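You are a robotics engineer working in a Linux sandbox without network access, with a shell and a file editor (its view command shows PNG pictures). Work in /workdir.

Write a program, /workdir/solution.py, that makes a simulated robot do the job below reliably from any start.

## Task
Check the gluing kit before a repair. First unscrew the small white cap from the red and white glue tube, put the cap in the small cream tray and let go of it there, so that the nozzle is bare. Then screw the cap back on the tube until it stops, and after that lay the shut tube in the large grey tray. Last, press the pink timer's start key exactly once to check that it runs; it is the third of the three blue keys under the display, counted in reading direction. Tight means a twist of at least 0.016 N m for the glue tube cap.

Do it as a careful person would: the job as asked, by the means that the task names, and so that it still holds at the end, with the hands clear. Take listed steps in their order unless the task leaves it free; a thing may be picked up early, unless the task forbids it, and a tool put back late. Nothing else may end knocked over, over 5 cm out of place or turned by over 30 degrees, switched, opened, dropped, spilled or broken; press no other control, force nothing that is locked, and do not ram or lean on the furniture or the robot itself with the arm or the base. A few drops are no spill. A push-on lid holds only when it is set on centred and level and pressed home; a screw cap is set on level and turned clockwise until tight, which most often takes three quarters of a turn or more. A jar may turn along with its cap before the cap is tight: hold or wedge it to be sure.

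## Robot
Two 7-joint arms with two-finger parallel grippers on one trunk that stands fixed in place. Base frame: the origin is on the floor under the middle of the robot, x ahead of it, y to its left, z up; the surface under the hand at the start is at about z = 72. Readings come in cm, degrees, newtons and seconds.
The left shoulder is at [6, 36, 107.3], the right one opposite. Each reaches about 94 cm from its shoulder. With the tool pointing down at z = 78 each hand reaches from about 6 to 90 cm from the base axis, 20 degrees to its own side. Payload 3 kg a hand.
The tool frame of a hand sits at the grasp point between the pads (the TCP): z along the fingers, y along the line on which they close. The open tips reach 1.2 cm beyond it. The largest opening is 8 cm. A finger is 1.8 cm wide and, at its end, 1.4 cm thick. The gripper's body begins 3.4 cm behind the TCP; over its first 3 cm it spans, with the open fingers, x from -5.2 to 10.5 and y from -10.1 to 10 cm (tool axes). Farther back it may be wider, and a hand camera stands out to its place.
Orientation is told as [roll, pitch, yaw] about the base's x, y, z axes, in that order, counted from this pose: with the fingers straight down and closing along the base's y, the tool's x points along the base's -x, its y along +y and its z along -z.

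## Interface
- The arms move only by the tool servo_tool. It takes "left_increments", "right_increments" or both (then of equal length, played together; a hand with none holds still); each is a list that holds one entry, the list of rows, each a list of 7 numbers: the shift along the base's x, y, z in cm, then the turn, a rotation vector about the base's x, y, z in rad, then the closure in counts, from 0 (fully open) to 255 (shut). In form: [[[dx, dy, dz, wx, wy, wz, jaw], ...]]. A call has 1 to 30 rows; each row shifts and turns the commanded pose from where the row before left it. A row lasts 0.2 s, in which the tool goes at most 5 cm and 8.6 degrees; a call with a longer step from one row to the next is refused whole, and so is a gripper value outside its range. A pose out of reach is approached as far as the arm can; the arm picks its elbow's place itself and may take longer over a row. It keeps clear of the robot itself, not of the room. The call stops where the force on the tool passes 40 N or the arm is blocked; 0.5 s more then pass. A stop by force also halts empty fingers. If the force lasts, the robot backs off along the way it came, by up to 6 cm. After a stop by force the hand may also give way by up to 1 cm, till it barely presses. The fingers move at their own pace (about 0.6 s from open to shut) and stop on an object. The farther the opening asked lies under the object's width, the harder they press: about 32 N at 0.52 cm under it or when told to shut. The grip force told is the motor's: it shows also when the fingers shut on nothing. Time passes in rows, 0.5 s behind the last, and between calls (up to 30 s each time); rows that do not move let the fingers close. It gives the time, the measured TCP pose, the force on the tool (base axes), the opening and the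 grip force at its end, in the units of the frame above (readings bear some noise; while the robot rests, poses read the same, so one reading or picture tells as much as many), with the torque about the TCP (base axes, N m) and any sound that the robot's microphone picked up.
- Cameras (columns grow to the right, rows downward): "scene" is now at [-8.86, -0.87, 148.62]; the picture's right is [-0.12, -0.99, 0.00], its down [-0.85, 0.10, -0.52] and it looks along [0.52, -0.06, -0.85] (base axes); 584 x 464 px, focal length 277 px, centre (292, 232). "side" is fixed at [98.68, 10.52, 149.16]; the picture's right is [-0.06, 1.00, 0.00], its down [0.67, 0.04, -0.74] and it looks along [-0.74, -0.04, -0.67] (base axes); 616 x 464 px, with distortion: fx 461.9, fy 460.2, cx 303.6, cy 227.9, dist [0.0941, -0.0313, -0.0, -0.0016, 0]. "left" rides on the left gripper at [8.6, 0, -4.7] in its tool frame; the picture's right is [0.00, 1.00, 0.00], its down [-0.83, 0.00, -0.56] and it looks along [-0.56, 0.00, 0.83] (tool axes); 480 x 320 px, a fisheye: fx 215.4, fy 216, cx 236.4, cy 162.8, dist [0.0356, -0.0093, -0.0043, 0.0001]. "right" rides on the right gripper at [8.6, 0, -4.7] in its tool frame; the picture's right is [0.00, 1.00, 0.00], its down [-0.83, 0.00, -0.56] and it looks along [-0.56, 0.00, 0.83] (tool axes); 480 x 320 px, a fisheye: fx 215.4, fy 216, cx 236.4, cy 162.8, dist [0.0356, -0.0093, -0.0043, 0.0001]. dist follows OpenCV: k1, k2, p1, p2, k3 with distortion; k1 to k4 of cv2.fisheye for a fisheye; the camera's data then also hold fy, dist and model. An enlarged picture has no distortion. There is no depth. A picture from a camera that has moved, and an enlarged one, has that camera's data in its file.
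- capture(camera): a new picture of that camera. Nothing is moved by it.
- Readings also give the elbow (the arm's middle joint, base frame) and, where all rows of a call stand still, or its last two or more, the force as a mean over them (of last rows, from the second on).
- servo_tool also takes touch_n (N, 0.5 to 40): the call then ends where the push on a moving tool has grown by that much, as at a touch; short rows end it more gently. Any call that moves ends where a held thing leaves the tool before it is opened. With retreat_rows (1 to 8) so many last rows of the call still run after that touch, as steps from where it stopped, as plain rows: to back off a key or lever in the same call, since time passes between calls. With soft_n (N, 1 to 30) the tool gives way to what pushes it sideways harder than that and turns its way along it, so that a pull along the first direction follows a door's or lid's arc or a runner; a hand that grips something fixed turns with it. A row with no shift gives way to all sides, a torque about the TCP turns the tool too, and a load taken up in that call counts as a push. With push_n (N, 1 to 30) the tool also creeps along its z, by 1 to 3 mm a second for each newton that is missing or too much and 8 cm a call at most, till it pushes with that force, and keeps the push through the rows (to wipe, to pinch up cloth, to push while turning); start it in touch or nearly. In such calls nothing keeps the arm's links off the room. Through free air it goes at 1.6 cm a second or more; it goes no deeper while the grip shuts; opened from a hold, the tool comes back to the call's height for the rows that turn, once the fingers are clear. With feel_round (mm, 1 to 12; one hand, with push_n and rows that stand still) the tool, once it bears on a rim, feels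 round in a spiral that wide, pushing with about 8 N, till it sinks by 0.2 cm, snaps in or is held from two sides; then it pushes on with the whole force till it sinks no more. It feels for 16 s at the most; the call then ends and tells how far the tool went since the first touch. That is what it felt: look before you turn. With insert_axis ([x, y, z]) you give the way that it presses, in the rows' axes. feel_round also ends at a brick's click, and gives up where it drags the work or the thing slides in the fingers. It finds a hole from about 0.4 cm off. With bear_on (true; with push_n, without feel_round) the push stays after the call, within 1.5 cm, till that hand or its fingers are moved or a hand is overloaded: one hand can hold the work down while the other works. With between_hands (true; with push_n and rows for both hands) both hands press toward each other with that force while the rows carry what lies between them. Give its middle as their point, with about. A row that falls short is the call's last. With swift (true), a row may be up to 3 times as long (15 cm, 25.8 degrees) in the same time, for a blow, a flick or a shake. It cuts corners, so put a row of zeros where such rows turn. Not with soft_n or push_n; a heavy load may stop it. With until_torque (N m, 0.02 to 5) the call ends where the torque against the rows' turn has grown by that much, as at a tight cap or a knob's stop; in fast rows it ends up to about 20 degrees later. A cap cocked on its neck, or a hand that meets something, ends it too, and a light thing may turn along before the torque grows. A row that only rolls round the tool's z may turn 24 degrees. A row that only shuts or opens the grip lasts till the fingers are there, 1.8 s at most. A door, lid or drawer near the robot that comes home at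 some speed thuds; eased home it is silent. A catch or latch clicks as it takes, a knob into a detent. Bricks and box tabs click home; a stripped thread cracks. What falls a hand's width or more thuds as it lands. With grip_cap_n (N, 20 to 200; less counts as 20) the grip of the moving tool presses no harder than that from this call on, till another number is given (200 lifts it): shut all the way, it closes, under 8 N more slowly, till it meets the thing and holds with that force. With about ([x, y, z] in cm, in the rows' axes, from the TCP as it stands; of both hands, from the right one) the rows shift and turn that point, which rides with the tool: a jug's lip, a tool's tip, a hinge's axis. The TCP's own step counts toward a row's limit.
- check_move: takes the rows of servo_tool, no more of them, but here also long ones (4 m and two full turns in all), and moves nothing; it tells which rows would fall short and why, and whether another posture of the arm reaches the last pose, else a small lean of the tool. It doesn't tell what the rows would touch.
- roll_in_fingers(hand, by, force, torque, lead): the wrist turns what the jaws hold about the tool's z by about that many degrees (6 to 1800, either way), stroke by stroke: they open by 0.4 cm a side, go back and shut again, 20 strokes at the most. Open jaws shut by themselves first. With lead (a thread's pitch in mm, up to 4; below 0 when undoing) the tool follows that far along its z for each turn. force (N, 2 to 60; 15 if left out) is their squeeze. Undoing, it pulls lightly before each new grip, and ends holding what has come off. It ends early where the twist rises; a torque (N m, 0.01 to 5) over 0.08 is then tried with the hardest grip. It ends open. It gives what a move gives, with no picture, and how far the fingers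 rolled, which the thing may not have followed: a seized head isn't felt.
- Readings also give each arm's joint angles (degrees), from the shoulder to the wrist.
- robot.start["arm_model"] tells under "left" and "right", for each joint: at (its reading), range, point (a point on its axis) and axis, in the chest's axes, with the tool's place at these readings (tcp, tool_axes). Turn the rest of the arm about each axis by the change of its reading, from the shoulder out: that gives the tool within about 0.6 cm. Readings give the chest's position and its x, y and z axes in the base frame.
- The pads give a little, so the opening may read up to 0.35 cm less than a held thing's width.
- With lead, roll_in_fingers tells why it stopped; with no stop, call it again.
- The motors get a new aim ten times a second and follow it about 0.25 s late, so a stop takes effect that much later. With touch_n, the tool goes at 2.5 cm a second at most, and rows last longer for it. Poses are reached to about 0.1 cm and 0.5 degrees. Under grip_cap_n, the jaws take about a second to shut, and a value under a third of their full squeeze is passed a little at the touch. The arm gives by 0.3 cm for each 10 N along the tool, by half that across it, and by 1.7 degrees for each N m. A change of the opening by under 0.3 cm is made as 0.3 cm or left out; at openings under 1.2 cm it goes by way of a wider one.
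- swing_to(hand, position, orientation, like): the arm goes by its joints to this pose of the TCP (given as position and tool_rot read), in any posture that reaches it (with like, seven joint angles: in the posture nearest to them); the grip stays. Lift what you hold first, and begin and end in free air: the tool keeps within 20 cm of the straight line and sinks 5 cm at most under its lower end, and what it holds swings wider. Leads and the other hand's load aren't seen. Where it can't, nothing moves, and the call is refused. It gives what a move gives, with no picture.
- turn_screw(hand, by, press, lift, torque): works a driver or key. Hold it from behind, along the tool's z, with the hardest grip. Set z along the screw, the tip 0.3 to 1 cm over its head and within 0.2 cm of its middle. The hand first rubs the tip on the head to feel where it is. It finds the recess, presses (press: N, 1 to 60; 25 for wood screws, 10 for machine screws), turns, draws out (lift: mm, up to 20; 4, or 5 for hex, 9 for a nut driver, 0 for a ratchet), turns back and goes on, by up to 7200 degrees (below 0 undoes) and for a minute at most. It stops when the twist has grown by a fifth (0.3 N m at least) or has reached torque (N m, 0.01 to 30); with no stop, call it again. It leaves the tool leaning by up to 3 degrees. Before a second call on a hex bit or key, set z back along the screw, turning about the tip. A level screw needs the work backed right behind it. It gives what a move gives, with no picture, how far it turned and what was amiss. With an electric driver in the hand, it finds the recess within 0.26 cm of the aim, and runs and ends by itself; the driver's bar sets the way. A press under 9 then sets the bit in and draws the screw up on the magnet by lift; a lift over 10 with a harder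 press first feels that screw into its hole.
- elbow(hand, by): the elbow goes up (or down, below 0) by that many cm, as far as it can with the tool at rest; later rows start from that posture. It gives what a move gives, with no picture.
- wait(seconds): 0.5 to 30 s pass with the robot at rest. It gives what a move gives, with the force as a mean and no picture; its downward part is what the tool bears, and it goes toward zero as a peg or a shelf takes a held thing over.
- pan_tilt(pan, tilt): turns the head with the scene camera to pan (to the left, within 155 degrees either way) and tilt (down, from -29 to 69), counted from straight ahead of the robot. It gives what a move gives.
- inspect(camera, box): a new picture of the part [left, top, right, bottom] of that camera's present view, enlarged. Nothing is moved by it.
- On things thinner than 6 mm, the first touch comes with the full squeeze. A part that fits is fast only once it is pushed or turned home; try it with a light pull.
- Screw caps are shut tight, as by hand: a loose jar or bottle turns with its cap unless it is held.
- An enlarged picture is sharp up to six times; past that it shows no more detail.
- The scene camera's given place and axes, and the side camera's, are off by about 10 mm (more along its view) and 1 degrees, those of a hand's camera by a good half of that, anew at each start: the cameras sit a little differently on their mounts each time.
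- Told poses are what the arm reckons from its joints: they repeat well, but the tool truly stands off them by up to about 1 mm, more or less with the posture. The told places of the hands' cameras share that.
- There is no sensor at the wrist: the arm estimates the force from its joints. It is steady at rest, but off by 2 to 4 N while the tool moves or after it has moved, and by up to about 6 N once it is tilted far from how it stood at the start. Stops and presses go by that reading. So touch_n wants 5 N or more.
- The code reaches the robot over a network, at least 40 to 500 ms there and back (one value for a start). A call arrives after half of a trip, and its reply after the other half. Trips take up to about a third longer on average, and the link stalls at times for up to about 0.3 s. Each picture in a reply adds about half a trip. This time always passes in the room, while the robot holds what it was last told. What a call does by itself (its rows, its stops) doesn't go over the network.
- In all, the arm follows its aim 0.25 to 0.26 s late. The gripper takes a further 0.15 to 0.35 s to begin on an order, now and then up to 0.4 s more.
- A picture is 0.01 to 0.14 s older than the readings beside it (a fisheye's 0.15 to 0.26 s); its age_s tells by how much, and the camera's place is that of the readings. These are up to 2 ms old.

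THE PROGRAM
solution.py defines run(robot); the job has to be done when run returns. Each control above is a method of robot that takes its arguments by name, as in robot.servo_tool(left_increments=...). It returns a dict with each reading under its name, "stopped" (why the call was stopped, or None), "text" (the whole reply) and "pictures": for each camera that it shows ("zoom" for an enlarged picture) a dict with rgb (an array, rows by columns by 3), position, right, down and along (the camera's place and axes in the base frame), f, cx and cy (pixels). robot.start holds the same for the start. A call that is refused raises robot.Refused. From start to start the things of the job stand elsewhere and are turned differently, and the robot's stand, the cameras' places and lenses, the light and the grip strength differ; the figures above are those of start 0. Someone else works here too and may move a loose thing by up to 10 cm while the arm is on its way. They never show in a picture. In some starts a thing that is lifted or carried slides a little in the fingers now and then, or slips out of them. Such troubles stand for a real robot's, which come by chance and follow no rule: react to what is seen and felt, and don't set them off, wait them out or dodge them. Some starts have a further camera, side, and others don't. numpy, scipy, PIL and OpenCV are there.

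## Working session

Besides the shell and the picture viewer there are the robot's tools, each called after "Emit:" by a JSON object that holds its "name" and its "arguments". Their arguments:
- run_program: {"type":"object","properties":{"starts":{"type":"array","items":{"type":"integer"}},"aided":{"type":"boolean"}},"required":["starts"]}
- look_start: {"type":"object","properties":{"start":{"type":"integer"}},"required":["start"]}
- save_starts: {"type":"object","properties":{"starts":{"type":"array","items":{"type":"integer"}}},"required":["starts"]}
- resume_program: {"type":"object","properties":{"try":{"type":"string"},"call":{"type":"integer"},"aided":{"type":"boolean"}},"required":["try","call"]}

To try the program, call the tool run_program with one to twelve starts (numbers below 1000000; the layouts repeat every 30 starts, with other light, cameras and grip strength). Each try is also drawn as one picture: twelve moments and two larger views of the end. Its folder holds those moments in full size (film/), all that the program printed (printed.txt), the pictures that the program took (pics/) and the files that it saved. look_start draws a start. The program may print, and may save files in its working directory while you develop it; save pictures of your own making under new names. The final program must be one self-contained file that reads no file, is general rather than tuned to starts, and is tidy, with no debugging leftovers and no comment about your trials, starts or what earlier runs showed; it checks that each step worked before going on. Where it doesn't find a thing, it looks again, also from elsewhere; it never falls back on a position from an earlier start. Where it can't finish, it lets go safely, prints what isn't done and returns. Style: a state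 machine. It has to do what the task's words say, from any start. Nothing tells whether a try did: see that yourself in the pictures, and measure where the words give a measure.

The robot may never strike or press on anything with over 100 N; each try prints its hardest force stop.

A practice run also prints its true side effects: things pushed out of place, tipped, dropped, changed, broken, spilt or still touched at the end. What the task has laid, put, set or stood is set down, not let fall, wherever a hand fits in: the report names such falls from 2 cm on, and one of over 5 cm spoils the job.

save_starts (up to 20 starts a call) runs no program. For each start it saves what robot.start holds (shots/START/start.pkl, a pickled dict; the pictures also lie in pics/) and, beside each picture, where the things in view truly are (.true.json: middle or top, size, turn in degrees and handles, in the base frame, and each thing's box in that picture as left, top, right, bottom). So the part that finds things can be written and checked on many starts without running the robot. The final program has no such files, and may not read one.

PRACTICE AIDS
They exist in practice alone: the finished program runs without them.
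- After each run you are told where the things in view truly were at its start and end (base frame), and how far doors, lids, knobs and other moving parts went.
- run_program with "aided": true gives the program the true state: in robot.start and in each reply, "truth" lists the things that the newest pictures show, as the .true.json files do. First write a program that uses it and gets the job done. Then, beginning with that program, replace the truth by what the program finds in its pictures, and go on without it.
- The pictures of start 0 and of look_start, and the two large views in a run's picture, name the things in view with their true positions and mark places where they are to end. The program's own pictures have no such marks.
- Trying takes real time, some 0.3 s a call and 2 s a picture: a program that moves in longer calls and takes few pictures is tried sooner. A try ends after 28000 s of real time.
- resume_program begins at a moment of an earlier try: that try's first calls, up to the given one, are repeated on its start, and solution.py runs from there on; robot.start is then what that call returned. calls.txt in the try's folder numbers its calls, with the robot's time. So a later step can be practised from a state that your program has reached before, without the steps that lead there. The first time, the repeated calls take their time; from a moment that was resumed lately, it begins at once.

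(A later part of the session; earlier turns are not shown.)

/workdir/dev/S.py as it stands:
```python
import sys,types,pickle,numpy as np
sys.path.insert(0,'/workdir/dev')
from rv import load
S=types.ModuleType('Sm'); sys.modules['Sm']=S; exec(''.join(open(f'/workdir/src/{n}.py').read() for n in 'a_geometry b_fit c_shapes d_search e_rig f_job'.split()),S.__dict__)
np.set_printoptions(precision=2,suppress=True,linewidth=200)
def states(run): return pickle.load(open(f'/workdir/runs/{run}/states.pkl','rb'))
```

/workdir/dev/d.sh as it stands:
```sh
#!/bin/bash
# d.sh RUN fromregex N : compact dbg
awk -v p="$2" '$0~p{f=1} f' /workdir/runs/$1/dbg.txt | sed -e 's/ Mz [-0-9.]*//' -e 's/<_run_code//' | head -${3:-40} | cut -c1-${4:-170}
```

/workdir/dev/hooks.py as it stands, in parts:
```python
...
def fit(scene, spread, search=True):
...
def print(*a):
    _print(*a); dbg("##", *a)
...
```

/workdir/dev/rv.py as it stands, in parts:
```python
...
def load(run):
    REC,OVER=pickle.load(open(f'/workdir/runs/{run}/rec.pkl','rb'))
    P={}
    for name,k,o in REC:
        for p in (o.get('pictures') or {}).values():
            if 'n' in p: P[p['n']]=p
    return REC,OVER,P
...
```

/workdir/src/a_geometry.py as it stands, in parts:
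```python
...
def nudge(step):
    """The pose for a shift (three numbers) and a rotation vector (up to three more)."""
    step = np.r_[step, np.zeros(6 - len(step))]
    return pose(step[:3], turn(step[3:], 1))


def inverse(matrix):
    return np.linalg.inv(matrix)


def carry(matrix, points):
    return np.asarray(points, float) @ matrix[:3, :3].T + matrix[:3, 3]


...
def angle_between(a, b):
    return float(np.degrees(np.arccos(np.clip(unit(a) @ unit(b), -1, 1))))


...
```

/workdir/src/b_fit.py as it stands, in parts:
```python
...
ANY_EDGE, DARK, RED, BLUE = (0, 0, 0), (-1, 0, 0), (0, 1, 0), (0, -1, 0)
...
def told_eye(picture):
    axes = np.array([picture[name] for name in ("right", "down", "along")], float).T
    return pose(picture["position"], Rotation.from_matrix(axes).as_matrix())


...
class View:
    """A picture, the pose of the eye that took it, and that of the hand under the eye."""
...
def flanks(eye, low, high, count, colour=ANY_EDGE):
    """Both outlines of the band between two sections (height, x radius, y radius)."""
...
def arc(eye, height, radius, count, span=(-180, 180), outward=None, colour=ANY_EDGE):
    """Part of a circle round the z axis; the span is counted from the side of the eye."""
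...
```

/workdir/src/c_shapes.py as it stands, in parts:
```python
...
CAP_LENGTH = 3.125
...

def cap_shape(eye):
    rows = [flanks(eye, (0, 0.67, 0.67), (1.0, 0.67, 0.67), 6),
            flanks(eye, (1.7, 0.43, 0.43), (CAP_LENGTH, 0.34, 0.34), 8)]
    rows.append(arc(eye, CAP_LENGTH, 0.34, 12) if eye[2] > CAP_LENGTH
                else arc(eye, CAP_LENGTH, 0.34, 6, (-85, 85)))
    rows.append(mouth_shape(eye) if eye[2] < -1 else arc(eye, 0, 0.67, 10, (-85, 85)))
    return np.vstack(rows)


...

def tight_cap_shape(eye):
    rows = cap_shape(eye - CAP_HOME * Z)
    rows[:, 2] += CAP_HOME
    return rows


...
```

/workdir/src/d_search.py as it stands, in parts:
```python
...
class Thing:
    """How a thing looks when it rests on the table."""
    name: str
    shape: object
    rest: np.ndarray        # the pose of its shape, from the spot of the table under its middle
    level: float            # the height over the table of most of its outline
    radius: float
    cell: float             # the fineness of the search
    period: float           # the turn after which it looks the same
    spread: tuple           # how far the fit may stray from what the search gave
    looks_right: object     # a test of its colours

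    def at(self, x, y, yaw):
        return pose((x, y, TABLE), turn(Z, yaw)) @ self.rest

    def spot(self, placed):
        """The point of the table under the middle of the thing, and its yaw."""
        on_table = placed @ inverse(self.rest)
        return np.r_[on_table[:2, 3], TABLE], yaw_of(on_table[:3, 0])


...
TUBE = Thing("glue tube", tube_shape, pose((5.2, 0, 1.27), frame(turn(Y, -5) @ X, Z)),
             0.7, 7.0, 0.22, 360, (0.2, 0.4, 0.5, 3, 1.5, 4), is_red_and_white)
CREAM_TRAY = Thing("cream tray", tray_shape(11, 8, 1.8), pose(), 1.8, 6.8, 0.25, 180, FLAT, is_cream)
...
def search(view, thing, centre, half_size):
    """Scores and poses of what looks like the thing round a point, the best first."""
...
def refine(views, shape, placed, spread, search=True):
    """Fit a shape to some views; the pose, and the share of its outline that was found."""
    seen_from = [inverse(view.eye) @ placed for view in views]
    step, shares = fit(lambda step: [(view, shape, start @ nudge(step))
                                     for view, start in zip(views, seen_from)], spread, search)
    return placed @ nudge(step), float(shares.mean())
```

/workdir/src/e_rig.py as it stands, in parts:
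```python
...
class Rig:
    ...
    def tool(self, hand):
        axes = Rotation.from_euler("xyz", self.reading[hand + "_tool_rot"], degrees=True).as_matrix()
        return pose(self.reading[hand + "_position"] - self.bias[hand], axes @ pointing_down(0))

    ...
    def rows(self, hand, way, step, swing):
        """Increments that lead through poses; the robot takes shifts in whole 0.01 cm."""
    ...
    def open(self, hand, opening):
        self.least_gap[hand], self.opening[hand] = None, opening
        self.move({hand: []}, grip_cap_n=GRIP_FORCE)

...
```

View /workdir/v/r.png

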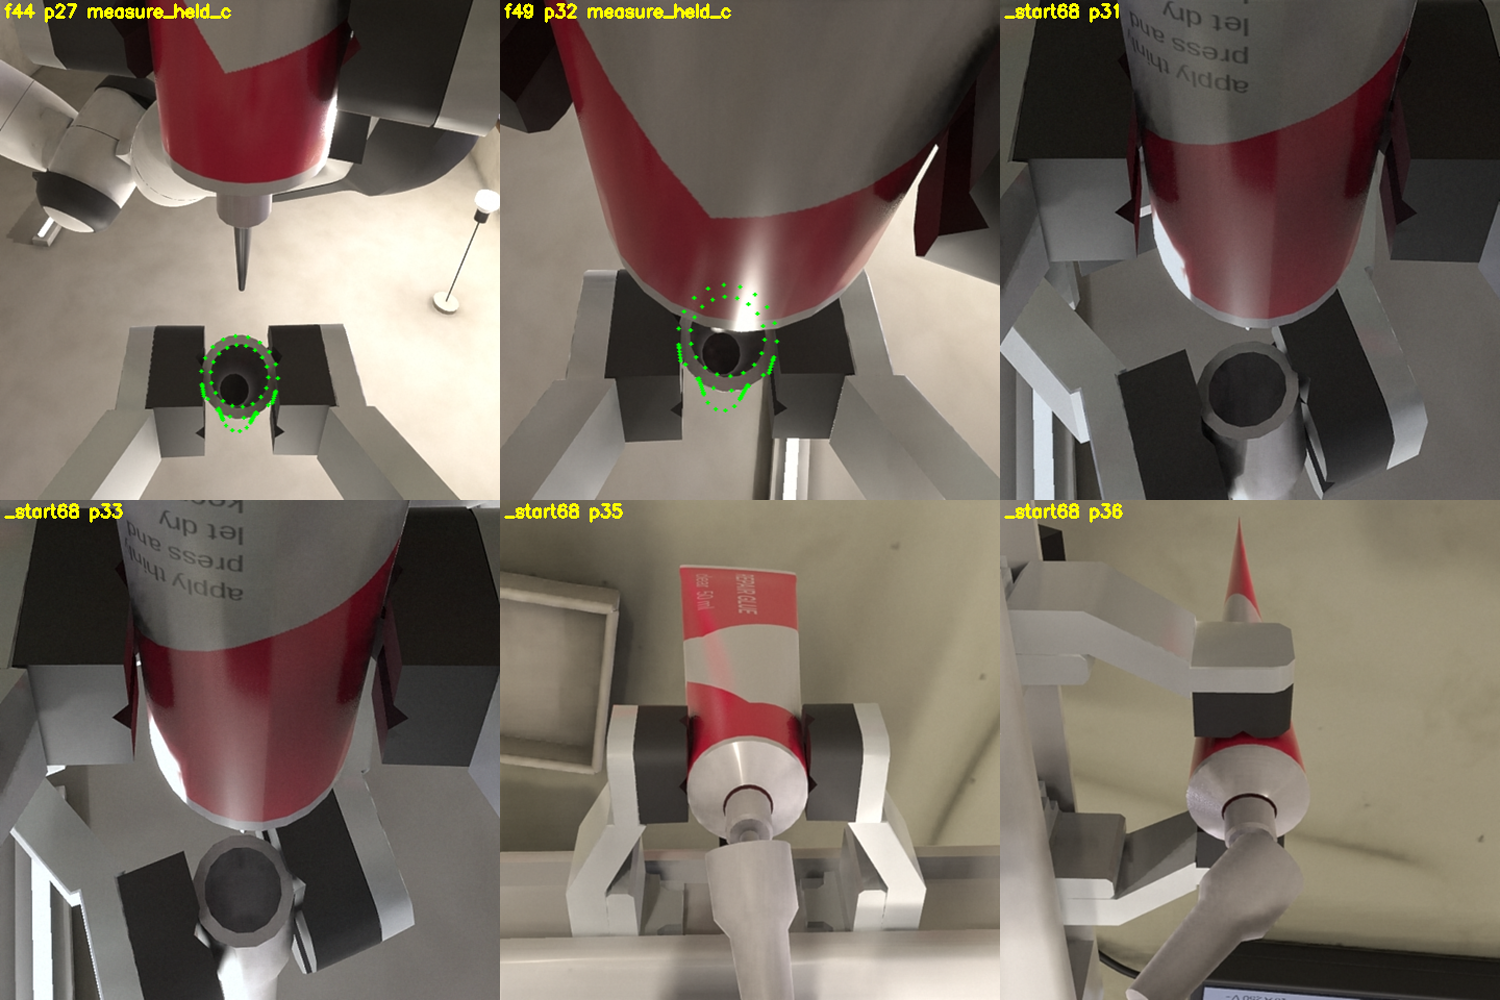

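```bash
cd /workdir; dev/d.sh 023_start95 "INJECTED" 22 200 | grep -E "pic|fit" | sed -e 's/ cap \[.*//' | cut -c1-140; echo; dev/d.sh 023_start70 "INJECTED" 48 200 | sed -e 's/ cap \[.*//' -e 's/ L \[[^|]*|/ |/' | cut -c1-140 | grep -v "^STATE"; python3 dev/rv.py 023_start95 pic 14 15 16 023_start70 pic 28 29 30
```

```text
55 pic 14 scene look<find_on_table tube [59.1, -7.5, 74.7] t68 y160.0 
   fit 13 refine<spot_in pics [14] v [ 0.01 -0.03  0.11  0.14  0.03  1.28] sh [0.53]
57 pic 15 right look<look_for tube [59.1, -7.5, 74.7] t68 y160.0 
   fit 14 refine<spot_in pics [15] v [-0.03 -0.13 -0.13  0.2   0.46 -0.09] sh [0.55]
59 pic 16 right look<confirm tube [59.1, -7.5, 74.7] t68 y160.0 
   fit 15 refine<confirm pics [16] v [ 0.02 -0.22  0.1   1.15 -0.21 -0.5 ] sh [0.31]

##   INJECTED ['LAY_TUBE', 'lay_tube<', 'right', 0.9]
112 200.1 lay_tube  | R [ 51.6 -37.1  83. ] j-116 g 0.0 F [ 0.6 -0.8 -0.2]  
##   the right hand lost what it held
113 202.2 note  | R [ 51.6 -37.1  83. ] j-116 g 0.0 F [ 0.6 -0.8 -0.2]  
## 202 s: FETCH_TUBE
114 203.2 shift<rise R | R [ 51.6 -37.2  89. ] j-107 g 0.0 F [ 1.3 -0.9  0.1]  
115 204.3 shift<rise R | R [ 51.6 -37.2  95.9] j-100 g 4.99 F [ 1.4 -0.8 -1. ]  
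116 pic 28 scene look<find_on_table tube [49.5, -39.7, 73.3] t85 y176.0 
   fit 25 refine<spot_in pics [28] v [-0.03  0.09 -0.3  -2.   -0.29 -0.37] sh [0.62]
117 211.0 go<approach R | R [ 48.8 -44.4  87.4] j100 g 4.99 F [ 1.4 -0.4  1.2]  
118 pic 29 right look<look_for tube [49.5, -39.7, 73.3] t85 y176.0 
   fit 26 refine<spot_in pics [29] v [ 0.03 -0.01 -0.19  0.98 -1.62 -3.37] sh [0.81]
119 216.9 go<approach R | R [ 49.6 -37.6  87.5] j-96 g 4.99 F [ 0.8 -1.6  0.3]  
120 pic 30 right look<look_for tube [49.5, -39.7, 73.3] t85 y176.0 
   fit 27 refine<spot_in pics [30] v [ 0.08 -0.03 -0.18  0.46 -0.17 -0.76] sh [0.81]
121 218.6 go<fetch_tube R | R [ 49.7 -37.7  78. ] j-108 g 4.99 F [ 1.2 -0.7  0.3]  
122 pic 31 right look<confirm tube [49.5, -39.7, 73.3] t85 y176.0 
   fit 28 refine<confirm pics [31] v [ 0.22  0.03 -0.    0.09  0.09 -2.52] sh [0.87]
123 219.5 go<fetch_tube R | R [ 49.7 -37.6  76.2] j-110 g 4.99 F [ 0.3 -0.1 -0.3]  
124 221.3 go<fetch_tube R | R [ 49.8 -37.6  73.8] j-112 g 4.99 F [-0.1 -0.7  3.2]  
125 223.4 open<grasp R | R [ 49.8 -37.6  73.8] j-112 g 2.42 F [ 1.6 -0.4  3.5]  
126 224.8 shift<fetch_tube R | R [ 49.7 -37.7  80.7] j-106 g 2.4 F [-0.2 -1.  -1.8]  
## 225 s: LAY_TUBE
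127 226.0 shift<rise R | R [ 49.7 -37.7  89. ] j-99 g 2.4 F [ 1.  -0.1 -0.6]  
128 228.9 go<lay_tube R | R [52.4 10.  93. ] j-61 g 2.38 F [ 1.  -1.5 -1.4]  
129 pic 32 scene look<find_on_table tube [53.0, 8.0, 92.6] t90 y-163.0 
   fit 29 refine<spot_in pics [32] v [-0.01 -0.17  0.03 -1.93  0.75  1.32] sh [0.77]
130 232.9 lay_tube R | R [ 50.9 -37.2  83. ] j-110 g 2.38 F [ 0.9 -1.2 -0.2]  
131 pic 33 scene look<seems_unmoved tube [50.9, -39.4, 82.4] t85 y-179.0 
   fit 30 refine<seems_unmoved pics [33] v [-0.22  0.35 -0.03 -0.12 -0.12  0.51] sh [0.48]
132 pic 34 right look<measure_grip tube [50.9, -39.3, 82.4] t85 y-179.0 
   fit 31 measure_grip<lay_tube pics [34] v [ 0.14  0.02 -0.04 -3.02 -0.4   1.36] sh [0.79]
133 234.1 go<set_tube_down R | R [ 50.9 -37.2  83. ] j-109 g 2.38 F [ 1.  -1.  -0.2]  
134 238.3 go<set_tube_down R | R [ 50.8 -37.2  74.2] j-117 g 2.38 F [ 1.5 -1.2 -0.3]  
135 239.5 open<set_tube_down R | R [ 50.8 -37.2  74.2] j-117 g 4.58 F [ 1.4 -1.   0. ]  
136 240.7 shift<set_tube_down R | R [ 50.8 -37.2  79.2] j-113 g 4.58 F [ 0.9 -0.3 -1.3]  
137 242.3 go<lay_tube R | R [ 50.8 -37.3  93. ] j-96 g 4.58 F [-0.2  0.6  0. ]  
138 pic 35 right look<lay_tube tube [50.9, -39.3, 73.3] t85 y-179.0 
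   fit 32 refine<spot_in pics [35] v [ 0.03  0.21 -0.01 -2.05 -0.21 -0.29] sh [0.86]
   fit 33 refine<spot_in pics [35] v [-0.67  0.17  0.07 -1.57 -0.31  1.61] sh [0.58]
## 242 s: PRESS_START
139 245.3 go<approach L | R [ 50.8 -37.2  93. ] j-96 g 4.58 F [ 0.5  0.5 -0.4]  
140 pic 36 left look<look_for tube [50.9, -39.3, 73.3] t85 y-179.0 
   fit 34 refine<spot_in pics [36] v [-0.06 -0.12  0.04  0.14  0.01  0.17] sh [0.9]
141 247.0 press_start L | R [ 50.8 -37.2  93. ] j-96 g 4.58 F [ 1.  -0.2  0.1]  
```

View /workdir/v/r.png

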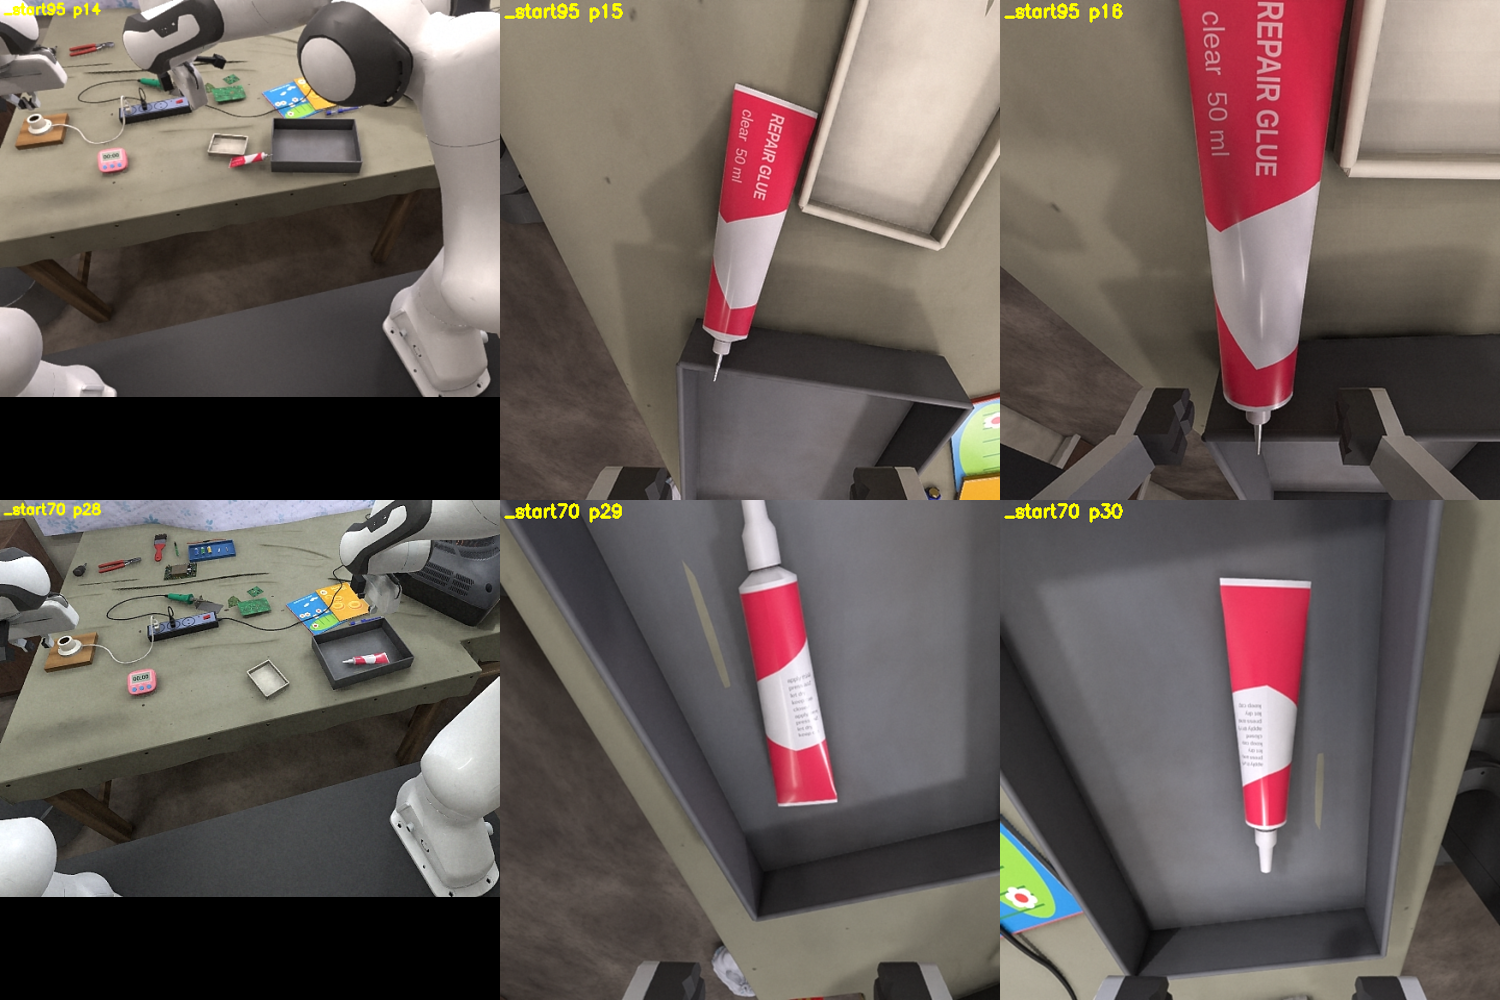

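```bash
cd /workdir; grep -n -i -B6 -A6 "lost what\|left the" runs/013_start30/dbg.txt | sed -e 's/{"[a-z]* joints allow[^]]*\]//g' -e 's/ F \[[^]]*\]//g' | cut -c1-230 | head -24; grep -l "left the\|slip" runs/*/dbg.txt
```

```text
runs/014_start33/dbg.txtgrep: runs/013_start30/dbg.txt: No such file or directory
```

```bash
cd /workdir; ls runs/013_start30; cut -c1-200 runs/013_start30/printed.txt | head -30; grep -n "left the\|slip" runs/014_start33/dbg.txt | cut -c1-300 | head -3; head -70 runs/013_start30/calls.txt | tail -32 | tr '\n' ';' | cut -c1-900
```

```text
calls.txt
film
film.png
log.pkl
pics
printed.txt
solution.py
2s/7 survey scene [33.0, 14.9, 72.8] y-90 t85 | [26.8, 14.8, 73.3] y-90 t85
2s/9 fingers left [33.0, 14.9, 72.8] y-90 t85 | [26.8, 14.8, 73.3] y-90 t85
2s/10 fingers right [33.0, 14.9, 72.8] y-90 t85 | [26.8, 14.8, 73.3] y-90 t85
7s/20 tube_far right [33.0, 14.9, 72.8] y-90 t85 | [26.8, 14.8, 73.3] y-90 t85
8s/24 tube_near right [33.0, 14.9, 72.8] y-90 t85 | [26.8, 14.8, 73.3] y-90 t85
8s/25 fingers right [33.0, 14.9, 72.8] y-90 t85 | [26.8, 14.8, 73.3] y-90 t85
   right [30.86, 14.98, 73.48] F [-1.8, 2.2, 1.5] M [-0.35, -0.14, 0.02] gap 5.5 q [58.0, 39.0, 5.0, 118.0, 3.0, 25.0, -120.0]
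12s/37 tube_gripped right [33.0, 15.1, 72.8] y-91 t85 in [2.19, -0.13, 0.46] | [26.8, 15.2, 73.3] y-91 t85
13s/43 tube_lifted right [33.0, 15.1, 76.9] y-91 t85 in [2.19, -0.15, 0.42] | [26.8, 15.2, 77.4] y-91 t85
   right [30.85, 14.95, 77.5] F [-0.7, -1.1, -0.2] M [0.05, 0.1, -0.02] gap 2.34 q [58.0, 33.0, 6.0, 120.0, 2.0, 29.0, -120.0]
   right [39.81, 8.09, 88.97] F [1.6, -0.8, 3.0] M [-0.29, 0.09, 0.12] gap 2.34 q [25.0, 28.0, 9.0, 133.0, 110.0, 79.0, -164.0]
18s/74 tube_held right [39.6, 8.6, 86.7] y-175 t1 in [2.27, 0.12, 0.55] | [39.7, 8.7, 92.9] y-175 t1
20s/92 capped left [39.6, 8.6, 86.7] y-175 t1 in [2.28, 0.13, 0.55] | [39.7, 8.7, 92.9] y-175 t1 in [0.0, -0.01, 4.02]
22s/102 capped left [39.6, 8.7, 86.7] y-175 t1 in [2.28, 0.11, 0.62] | [39.7, 8.7, 92.9] y-175 t1 in [-0.02, 0.02, 4.02]
23s/115 capped left [39.6, 8.7, 86.7] y-175 t1 in [2.28, 0.11, 0.62] | [39.7, 8.7, 92.9] y-175 t1 in [-0.01, -0.01, 4.03]
25s/127 capped left [39.6, 8.7, 86.7] y-175 t1 in [2.28, 0.11, 0.62] | [39.7, 8.7, 92.9] y-175 t1 in [-0.01, -0.03, 4.04]
27s/138 around_cap left [39.6, 8.7, 86.7] y-175 t1 in [2.28, 0.11, 0.63] | [39.7, 8.7, 92.9] y-175 t1 in [0.02, -0.02, 0.11]
   left [39.68, 8.66, 93.03] F [-0.8, 0.7, 2.1] M [-0.05, -0.03, 0.05] gap 1.12 q [25.0, -6.0, 15.0, 149.0, 3.0, 37.0, -139.0]
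   right [39.81, 8.12, 88.97] F [2.5, -1.3, 4.0] M [-0.41, 0.08, 0.21] gap 2.34 q [25.0, 28.0, 9.0, 133.0, 110.0, 79.0, -164.0]
   left [39.68, 8.69, 93.19] F [-1.2, -0.5, 2.1] M [0.29, 0.03, 0.01] gap 1.12 q [4.0, -7.0, 36.0, 149.0, 7.0, 38.0, 98.0]
   right [39.81, 8.12, 89.0] F [2.6, -1.3, 2.0] M [-0.24, 0.19, 0.26] gap 2.34 q [24.0, 28.0, 9.0, 134.0, 111.0, 79.0, -164.0]
   left [39.71, 8.67, 93.19] F [-0.4, 0.4, 0.6] M [0.0, -0.1, -0.02] gap 1.13 q [23.0, -6.0, 16.0, 149.0, 3.0, 37.0, -139.0]
   right [39.79, 8.12, 89.0] F [1.8, -1.2, 2.3] M [-0.22, 0.21, 0.28] gap 2.34 q [24.0, 28.0, 9.0, 134.0, 110.0, 79.0, -164.0]
   left [39.64, 8.65, 93.33] F [-2.0, -0.9, 0.8] M [0.03, 0.0, -0.13] gap 1.12 q [6.0, -7.0, 33.0, 149.0, 7.0, 38.0, 98.0]
   right [39.8, 8.16, 89.01] F [1.3, -1.1, 3.9] M [-0.37, 0.12, 0.03] gap 2.34 q [25.0, 28.0, 9.0, 134.0, 111.0, 79.0, -164.0]
   left [39.67, 8.65, 93.38] F [-0.5, -0.1, 1.1] M [0.1, 0.04, -0.08] gap 1.13 q [25.0, -6.0, 14.0, 149.0, 2.0, 37.0, -139.0]
   right [39.79, 8.13, 89.0] F [0.3, -0.4, 2.5] M [-0.24, 0.2, 0.05] gap 2.34 q [24.0, 28.0, 9.0, 134.0, 110.0, 79.0, -164.0]
   left [39.67, 8.65, 93.56] F [-0.4, 0.3, 0.7] M [-0.06, 0.02, -0.06] gap 1.12 q [4.0, -8.0, 36.0, 149.0, 8.0, 38.0, 97.0]
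   right [39.79, 8.14, 89.0] F [0.2, 0.1, 1.5] M [-0.17, 0.23, 0.05] gap 2.34 q [24.0, 28.0, 9.0, 134.0, 111.0, 79.0, -164.0]
   right [39.79, 8.13, 89.0] F [-0.1, -0.2, 1.3] M [-0.11, 0.2, 0.06] gap 2.34 q [24.0, 28.0, 9.0, 134.0, 110.0, 79.0, -164.0]
144:113 145.2 start_thread<tighten L L [58.87  6.54 96.91] y138 j-177 g 0.0 F [ 0.7 -1.8  0.4] | R [58.9  6.  89. ] j-148 g 2.35 F [ 2.5  2.6 -0.3] Mz -0.03 stopped in row 3 (left hand): the held thing left the tool; the commanded pose is now the measured one 
17 20.2 s servo_tool;18 20.3 s inspect;19 21.5 s servo_tool;20 21.6 s inspect;21 23.2 s servo_tool;22 23.3 s inspect;23 24.9 s servo_tool;24 25.0 s inspect;25 26.6 s servo_tool;26 26.7 s inspect;27 28.8 s servo_tool;28 33.4 s servo_tool;29 34.4 s servo_tool;30 37.4 s servo_tool;31 39.0 s servo_tool;32 43.5 s servo_tool;33 44.7 s servo_tool;34 47.7 s servo_tool;35 49.3 s servo_tool;36 53.9 s servo_tool;37 55.1 s servo_tool;38 55.1 s inspect;39 56.4 s servo_tool;40 57.8 s servo_tool;41 57.8 s inspect;42 58.0 s inspect;43 59.9 s servo_tool;44 60.0 s capture;45 62.1 s wait;46 62.2 s capture;47 62.4 s capture;48 62.5 s capture;
```

```bash
cd /workdir; tail -n +31 runs/013_start30/printed.txt | cut -c1-220 | grep -v "^   right" | tail -12; python3 - <<'E'
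import pickle
L=pickle.load(open('/workdir/runs/013_start30/log.pkl','rb'))
print(type(L),len(L))
E
```

```text
55s/316 pulled left [39.6, 8.7, 86.7] y-175 t1 in [2.3, 0.09, 0.59] | [39.7, 8.7, 93.6] y-176 t1 in [-0.05, 0.02, 0.26]
58s/332 off left [39.6, 8.7, 86.7] y-175 t1 in [2.31, 0.1, 0.6] | [39.7, 8.7, 96.9] y130 t1 in [-0.04, 0.02, 0.2]
58s/334 off right [39.6, 8.6, 86.7] y-175 t1 in [2.31, 0.12, 0.5] | [39.7, 8.7, 96.9] y130 t1 in [-0.04, 0.02, 0.2]
  ! 59.9 servo_tool {'stopped': 'stopped in row 5 (left hand): the held thing left the tool; the commanded pose is now the measured one', 'heard': 'thud'}
60s/345 stop scene [39.6, -11.9, 86.7] y-175 t1 in [2.32, 0.1, 0.44] | [44.3, 10.5, 72.5] y-77 t97
62s/354 stop scene [39.6, -11.8, 86.7] y-175 t1 in [2.31, 0.08, 0.53] | [44.3, 10.5, 72.5] y-77 t97
62s/356 stop left [39.6, -11.8, 86.7] y-175 t1 in [2.31, 0.08, 0.53] | [44.3, 10.5, 72.5] y-77 t97
62s/358 stop right [39.6, -11.8, 86.7] y-175 t1 in [2.31, 0.08, 0.53] | [44.3, 10.5, 72.5] y-77 t97
ABORT stopped in row 5 (left hand): the held thing left the tool; the commanded pose is now the measured one
<class 'list'> 21
```

```bash
cd /workdir; cat > dev/ed.py <<'E'
class F:
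    def __init__(s,p): s.p='/workdir/'+p; s.s=open(s.p).read()
    def rep(s,a,b):
        assert s.s.count(a)==1,(s.s.count(a),a); s.s=s.s.replace(a,b)
    def between(s,a,b,new):
        i=s.s.index(a); j=s.s.index(b,i); s.s=s.s[:i]+new+s.s[j:]
    def save(s): open(s.p,'w').write(s.s)
E
python3 - <<'E'
import sys; sys.path.insert(0,'/workdir/dev')
from ed import F
f=F('src/c_shapes.py')
f.between("def cap_shape(eye):","def tight_cap_shape",'''def sight_radius(rows, eye, height):
    """How far from the z axis the lines of sight to some edge points pass a height."""
    points = rows[:, :3]
    share = (height - points[:, 2:]) / (eye[2] - points[:, 2:])
    return np.linalg.norm((points + share * (eye - points))[:, :2], axis=1)


def cap_shape(eye):
    skirt = flanks(eye, (0, 0.67, 0.67), (1.0, 0.67, 0.67), 6)
    tip = (12, (-180, 180)) if eye[2] > CAP_LENGTH else (6, (-85, 85))
    snout = np.vstack([flanks(eye, (1.7, 0.43, 0.43), (CAP_LENGTH, 0.34, 0.34), 8),
                       arc(eye, CAP_LENGTH, 0.34, *tip)])
    if eye[2] > -1:
        return np.vstack([skirt, snout, arc(eye, 0, 0.67, 10, (-85, 85))])
    bore = arc(eye, 1.65, 0.28, 14, colour=DARK)
    return np.vstack([skirt, snout[sight_radius(snout, eye, 1.0) > 0.7], mouth_shape(eye),
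                      bore[sight_radius(bore, eye, 0) < 0.47]])


def mouth_shape(eye):
    return np.vstack([arc(eye, 0, 0.67, 18), arc(eye, 0, 0.505, 18, colour=DARK)])


''')
f.save()
f=F('src/d_search.py')
f.rep('''    looks_right: object     # a test of its colours
''','''    looks_right: object     # a test of its colours
    propped: tuple = None   # how far the fit may stray if the thing leans on something
''')
f.rep("(0.2, 0.4, 0.5, 3, 1.5, 4), is_red_and_white)","(0.2, 0.4, 0.5, 3, 1.5, 4), is_red_and_white,\n             propped=(1.5, 0.7, 1.2, 4, 9, 12))")
f.s=f.s.rstrip('\n')+'''


def settle(view, thing, placed):
    """Fit a thing to a view; one that fits badly may be propped up on something."""
    level = leaning = refine([view], thing.shape, placed, thing.spread)
    if thing.propped and level[1] < 0.68:
        for _ in range(3):
            leaning = refine([view], thing.shape, leaning[0], thing.propped)
    return leaning if leaning[1] > level[1] + 0.1 else level

'''
f.save()
E
cat > /tmp/t.py <<'E'
import sys; sys.path.insert(0,'/workdir/dev')
from S import *
def view(run,n,hand):
    REC,OVER,P=load(run); st=states(run); m=st[max(st)][1]['mount'][hand]; p=P[n]; tool=S.told_eye(p)@S.inverse(S.MOUNT); return S.View(p,tool@m,tool)
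v=view('023_start95',15,'right'); v2=view('023_start95',16,'right')
for s,pl in S.search(v,S.TUBE,np.array([59,-7.5,72.]),6)[:2]:
    pl,sh=S.settle(v,S.TUBE,pl); print('%.2f %.2f'%(s,sh),S.carry(pl,-5.2*S.Z),'tilt %.0f'%S.angle_between(pl[:3,2],S.Z))
    pl,sh=S.settle(v2,S.TUBE,pl); print('   %.2f'%sh,S.carry(pl,-5.2*S.Z),'tilt %.0f'%S.angle_between(pl[:3,2],S.Z))
st=states('023_start68'); c=st[96][0]['cap_in_hand']; print('prior',c[:3,3],c[:3,2])
for n in (27,30,32):
    v=view('023_start68',n,'left'); ab=S.nudge((0,0,.7)); pads=v.tool@c@ab
    for spread in ((0.12,0.03,0.15,1,3),(0.35,0.05,0.4,2,10),(0.35,0.05,0.4,2,16)):
        step,sh=S.fit(lambda step:[(v,S.cap_shape,S.inverse(v.eye)@pads@S.nudge(step)@S.inverse(ab))],spread)
        cap=pads@S.nudge(step)@S.inverse(ab); print(n,step,sh,S.carry(cap,1.56*S.Z),'tilt %.1f'%S.angle_between(cap[:3,2],S.Z))
E
python3 /tmp/t.py
```

```text
1.16 0.82 [59.19 -7.35 74.71] tilt 67
   0.84 [59.13 -7.42 74.6 ] tilt 67
prior [ 0.89 -0.    0.67] [-1.  -0.   0.1]
27 [ 0.14  0.02 -0.02  0.08  0.57] [0.26] [57.62  6.12 96.6 ] tilt 6.2
27 [-0.39 -0.01  0.06  1.59 15.16] [0.84] [57.63  6.45 96.67] tilt 20.9
27 [-0.39 -0.01  0.06  1.59 15.21] [0.84] [57.63  6.44 96.67] tilt 20.9
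30 [ 0.13  0.02 -0.03  0.24  0.93] [0.24] [57.56  5.5  96.57] tilt 6.6
30 [-0.4  -0.01  0.05  1.59 15.19] [0.84] [57.56  5.81 96.65] tilt 21.0
30 [-0.39 -0.01  0.05  1.59 15.24] [0.84] [57.56  5.81 96.66] tilt 21.0
32 [ 0.08 -0.01 -0.04  0.38  1.51] [0.14] [57.63  5.91 96.73] tilt 7.5
32 [ 0.23 -0.03  0.1  -0.31  6.14] [0.25] [57.59  5.72 96.9 ] tilt 2.9
32 [ 0.07 -0.01  0.1  -0.06 -2.84] [0.11] [57.65  6.   96.86] tilt 11.8
```

```bash
cd /workdir && ls && wc -l src/* && cat dev/build.sh dev/res.py && cat src/a_geometry* src/b_fit*
```

```text
__pycache__
dev
lib0.py
pics
runs
shots
solution.py
src
start0
v
   74 src/a_geometry.py
  190 src/b_fit.py
  115 src/c_shapes.py
  183 src/d_search.py
  219 src/e_rig.py
  871 src/f_job.py
 1652 total
#!/bin/bash
# usage: build.sh [extra files...]   (no args: the clean program)
cd /workdir; cat src/*.py "$@" > solution.py; python3 -m py_compile solution.py && python3 -m pyflakes solution.py 2>/dev/null | head; wc -l solution.py
CHOICE = {95:"D", 63:"A", 68:"B", 69:"A", 94:"D", 70:"I"}
from collections import Counter
from dataclasses import dataclass
from enum import Enum, auto
from itertools import product

import cv2
import numpy as np
from scipy.spatial.transform import Rotation

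# ------------------------------------------------------------------ geometry
# Lengths are in cm and angles in degrees.  A pose is a 4 x 4 matrix.

X, Y, Z = np.eye(3)


def pose(position=(0, 0, 0), axes=np.eye(3)):
    matrix = np.eye(4)
    matrix[:3, :3], matrix[:3, 3] = axes, position
    return matrix


def turn(axis, angle):
    return Rotation.from_rotvec(np.radians(angle) * np.asarray(axis, float)).as_matrix()


def nudge(step):
    """The pose for a shift (three numbers) and a rotation vector (up to three more)."""
    step = np.r_[step, np.zeros(6 - len(step))]
    return pose(step[:3], turn(step[3:], 1))


def inverse(matrix):
    return np.linalg.inv(matrix)


def carry(matrix, points):
    return np.asarray(points, float) @ matrix[:3, :3].T + matrix[:3, 3]


def unit(vectors):
    return vectors / (np.linalg.norm(vectors, axis=-1, keepdims=True) + 1e-12)


def frame(z_axis, x_hint):
    """Axes with the given z, and x as near to the hint as it can be."""
    z_axis = unit(np.asarray(z_axis, float))
    x_axis = unit(x_hint - z_axis * (z_axis @ x_hint))
    return np.c_[x_axis, np.cross(z_axis, x_axis), z_axis]


def heading(yaw):
    return turn(Z, yaw) @ X


def yaw_of(vector):
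    return float(np.degrees(np.arctan2(vector[1], vector[0])))


def angle_between(a, b):
    return float(np.degrees(np.arccos(np.clip(unit(a) @ unit(b), -1, 1))))


def wrap(angle, lowest=-180.0, period=360.0):
    return (angle - lowest) % period + lowest


def pointing_down(yaw, lean=0.0):
    """Tool axes with the fingers down; a lean lifts the side of the hand camera."""
    return turn(Z, yaw) @ turn(Y, lean) @ np.diag([-1.0, 1.0, -1.0])


def ball(centre, radius):
    return centre + radius * np.r_[np.eye(3), -np.eye(3)]


# ------------------------------------------------------------------ pictures

ANY_EDGE, DARK, RED, BLUE = (0, 0, 0), (-1, 0, 0), (0, 1, 0), (0, -1, 0)


def tints(rgb):
    """Brightness, redness and blueness, as logarithms so that shade matters little."""
    red, green, blue = np.moveaxis(np.log(rgb.astype(np.float32) + 25), -1, 0)
    return np.dstack([(red + green + blue) / 3, red - green, blue - green])


def gradients(image, blur):
    smooth = cv2.GaussianBlur(image, (0, 0), blur)
    return [cv2.Sobel(smooth, cv2.CV_32F, dx, 1 - dx, scale=1 / 8) for dx in (1, 0)]


def told_eye(picture):
    axes = np.array([picture[name] for name in ("right", "down", "along")], float).T
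    return pose(picture["position"], Rotation.from_matrix(axes).as_matrix())


def pixels(lens, points):
    """Where points given in a camera's own axes show in its picture."""
    x, y, z = np.asarray(points, float).T
    radius = np.hypot(x, y) + 1e-9
    if lens.get("model") == "fisheye":
        angle = np.arctan2(radius, z)
        scale = angle * np.polyval([*lens["dist"][::-1], 1], angle ** 2) / radius
    else:
        scale = 1 / np.maximum(z, 1e-3)
    return np.c_[lens["cx"] + lens["f"] * x * scale,
                 lens["cy"] + lens.get("fy", lens["f"]) * y * scale]


class View:
    """A picture, the pose of the eye that took it, and that of the hand under the eye."""

    def __init__(self, picture, eye, tool=None):
        self.lens, self.eye, self.tool = picture, eye, tool
        self.rgb = np.asarray(picture["rgb"])
        self.gradients = gradients(tints(self.rgb), 1.5)
        grain = np.median(np.linalg.norm(self.gradients[0], axis=2))
        self.faint = max(0.012, 2.5 * float(grain))

    def pixels(self, points):
        return pixels(self.lens, carry(inverse(self.eye), points))

    def edges(self, spots, normals, colours, reach, keep=6):
        """Offsets and weights of the clearest edges along the normal of each spot."""
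        steps = np.arange(-reach - 1, reach + 2)
        grid = (spots[:, None] + steps[:, None] * normals[:, None]).astype(np.float32)
        gx, gy = (cv2.remap(g, grid, None, cv2.INTER_LINEAR) for g in self.gradients)
        nx, ny = normals.T[:, :, None, None]
        coloured = colours.any(axis=1)[:, None]

        def size(gradient):
            signed = -(gradient * colours[:, None]).sum(axis=2)
            return np.where(coloured, signed, np.linalg.norm(gradient, axis=2))

        across, along = size(gx * nx + gy * ny), abs(size(gy * nx - gx * ny))
        before, here, after = across[:, :-2], across[:, 1:-1], across[:, 2:]
        strength = np.maximum(here - 1.5 * along[:, 1:-1], 0) * (here > before) * (here >= after)
        offsets = steps[1:-1] + (before - after) / np.minimum(2 * (before + after - 2 * here), -1e-9)
        best = np.argsort(-strength, axis=1)[:, :keep]
        strength = np.take_along_axis(strength, best, 1)
        faint = np.where(coloured, 2.0, 1.0) * self.faint
        return (np.take_along_axis(offsets, best, 1).clip(-reach - 1, reach + 1),
                strength ** 2 / (strength ** 2 + faint ** 2))


# -------------------------------------------------------------------- shapes
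# A shape is a function of the eye's place in the shape's own frame.  It gives rows of
# twelve numbers: a point on an edge, the edge's tangent, the way out, the colour inside.

def edge_rows(points, tangents, outward, colour):
    return np.hstack(np.broadcast_arrays(points, tangents, np.array(outward, float),
                                         np.array(colour, float)))


def line(start, end, count, outward=Z, colour=ANY_EDGE):
    start, end = np.array(start, float), np.array(end, float)
    share = (np.arange(count)[:, None] + 1) / (count + 1)
    return edge_rows(start + share * (end - start), unit(end - start), outward, colour)


def flanks(eye, low, high, count, colour=ANY_EDGE):
    """Both outlines of the band between two sections (height, x radius, y radius)."""
    low, high = np.array(low, float), np.array(high, float)
    height, a, b = (low + (np.arange(count)[:, None] + 0.5) / count * (high - low)).T
    _, slope_a, slope_b = (high - low) / (high[0] - low[0])
    towards, distance = np.arctan2(eye[1] / b, eye[0] / a), np.hypot(eye[0] / a, eye[1] / b)
    rows = []
    for side in (-1, 1):
        angle = towards + side * np.pi / 2
        for _ in range(3):
            widening = slope_a / a * np.cos(angle) ** 2 + slope_b / b * np.sin(angle) ** 2
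            cosine = (1 + widening * (eye[2] - height)) / distance
            angle = towards + side * np.arccos(cosine.clip(-1, 1))
        c, s = np.cos(angle), np.sin(angle)
        rows.append(edge_rows(np.c_[a * c, b * s, height],
                              np.c_[slope_a * c, slope_b * s, np.ones(count)],
                              np.c_[b * c, a * s, 0 * c], colour)[abs(cosine) < 0.95])
    return np.vstack(rows)


def arc(eye, height, radius, count, span=(-180, 180), outward=None, colour=ANY_EDGE):
    """Part of a circle round the z axis; the span is counted from the side of the eye."""
    share = (np.arange(count) + 0.5) / count
    angle = np.arctan2(eye[1], eye[0]) + np.radians(span[0] + share * (span[1] - span[0]))
    radial = np.c_[np.cos(angle), np.sin(angle), np.zeros(count)]
    return edge_rows(radius * radial + height * Z, np.cross(Z, radial),
                     radial if outward is None else outward, colour)


# ------------------------------------------------------------------- fitting

def edge_evidence(scene, values, spread, reach):
    """For all outline points: how they move with the values, and the edges near them."""
    nearby = [scene(values + 0.01 * step) for step in np.diag(spread)]
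    slopes, offsets, weights, parts = [], [], [], []
    for index, (view, shape, placed) in enumerate(scene(values)):
        rows = shape(inverse(placed)[:3, 3])
        points, tangents, outward, colours = np.split(rows, 4, axis=1)

        def spots_of(points, placed=placed):
            return pixels(view.lens, carry(placed, points))

        spots = spots_of(points)
        normals = unit(spots_of(points + 0.01 * tangents) - spots) @ [[0, 1], [-1, 0]]
        way_out = spots_of(points + 0.01 * outward) - spots
        normals *= np.where((normals * way_out).sum(axis=1) < 0, -1, 1)[:, None]
        seen = ((spots > 2) & (spots < np.subtract(view.rgb.shape[1::-1], 3))).all(axis=1)
        if not seen.any():
            continue
        slope = np.array([((spots_of(points, other[index][2]) - spots) * normals).sum(axis=1)
                          for other in nearby]).T[seen] / 0.01
        far = reach or int(np.clip(3 * np.linalg.norm(slope, axis=1).max(), 5, 110))
        offset, weight = view.edges(spots[seen], normals[seen], colours[seen], far)
        slopes.append(slope)
        offsets.append(offset)
        weights.append(weight)
        parts.append(np.full(len(slope), index))
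    if not slopes:
        return None
    return np.vstack(slopes), np.vstack(offsets), np.vstack(weights), np.concatenate(parts)


def fit(scene, spread, search=True):
    """Find the values, zero within their spread, that lay outlines on edges in the pictures.

    scene(values) lists (view, shape, pose of the shape in the eye's frame).
    The result is the values and, for each entry of the list, the share of its outline found.
    """
    spread = np.array(spread, float)
    random = np.random.default_rng(0)
    best = np.zeros(len(spread))
    shares = np.zeros(len(scene(best)))
    rounds = [(None, 2500, (6, 4, 3, 2)), (14, 0, (3, 2, 1.5))] if search else [(14, 0, (5, 3, 2))]
    for reach, guesses, widths in rounds + [(5, 0, (1.5, 1.2, 1.0))]:
        evidence = edge_evidence(scene, best * spread, spread, reach)
        if evidence is None:
            return best * spread, shares
        slopes, offsets, weights, parts = (a.astype(np.float32) for a in evidence)

        def matches(trials, width):
            misses = offsets - ((trials - best) @ slopes.T).astype(np.float32)[..., None]
            return weights * np.exp(-0.5 * (misses / np.float32(width)) ** 2), misses

        def ranked(trials, width):
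            merit = np.concatenate([matches(some, width)[0].max(axis=2).sum(axis=1)
                                    for some in np.array_split(trials, len(trials) // 200 + 1)])
            return trials[np.argsort(0.004 * len(slopes) * (trials ** 2).sum(axis=1) - merit)]

        trials = np.vstack([best, 1.2 * random.normal(size=(guesses, len(spread)))])
        trials = ranked(trials, widths[0])[:40]
        for width in np.repeat(widths, 3):
            match, misses = matches(trials, width)
            trust = match.max(axis=2) / (2 * width) ** 2
            miss = (match * misses).sum(axis=2) / (match.sum(axis=2) + 1e-9)
            stiffness = (slopes.T * trust[:, None]) @ slopes + np.eye(len(spread))
            pull = (trust * miss) @ slopes - trials
            trials = trials + np.linalg.solve(stiffness, pull[..., None])[..., 0]
        winner = ranked(trials, widths[-1])[0]
        found = matches(winner[None], 1.5)[0][0].max(axis=1)
        shares = np.array([found[parts == i].sum() / max(1, (parts == i).sum())
                           for i in range(len(shares))])
        best = winner
    return best * spread, shares
```

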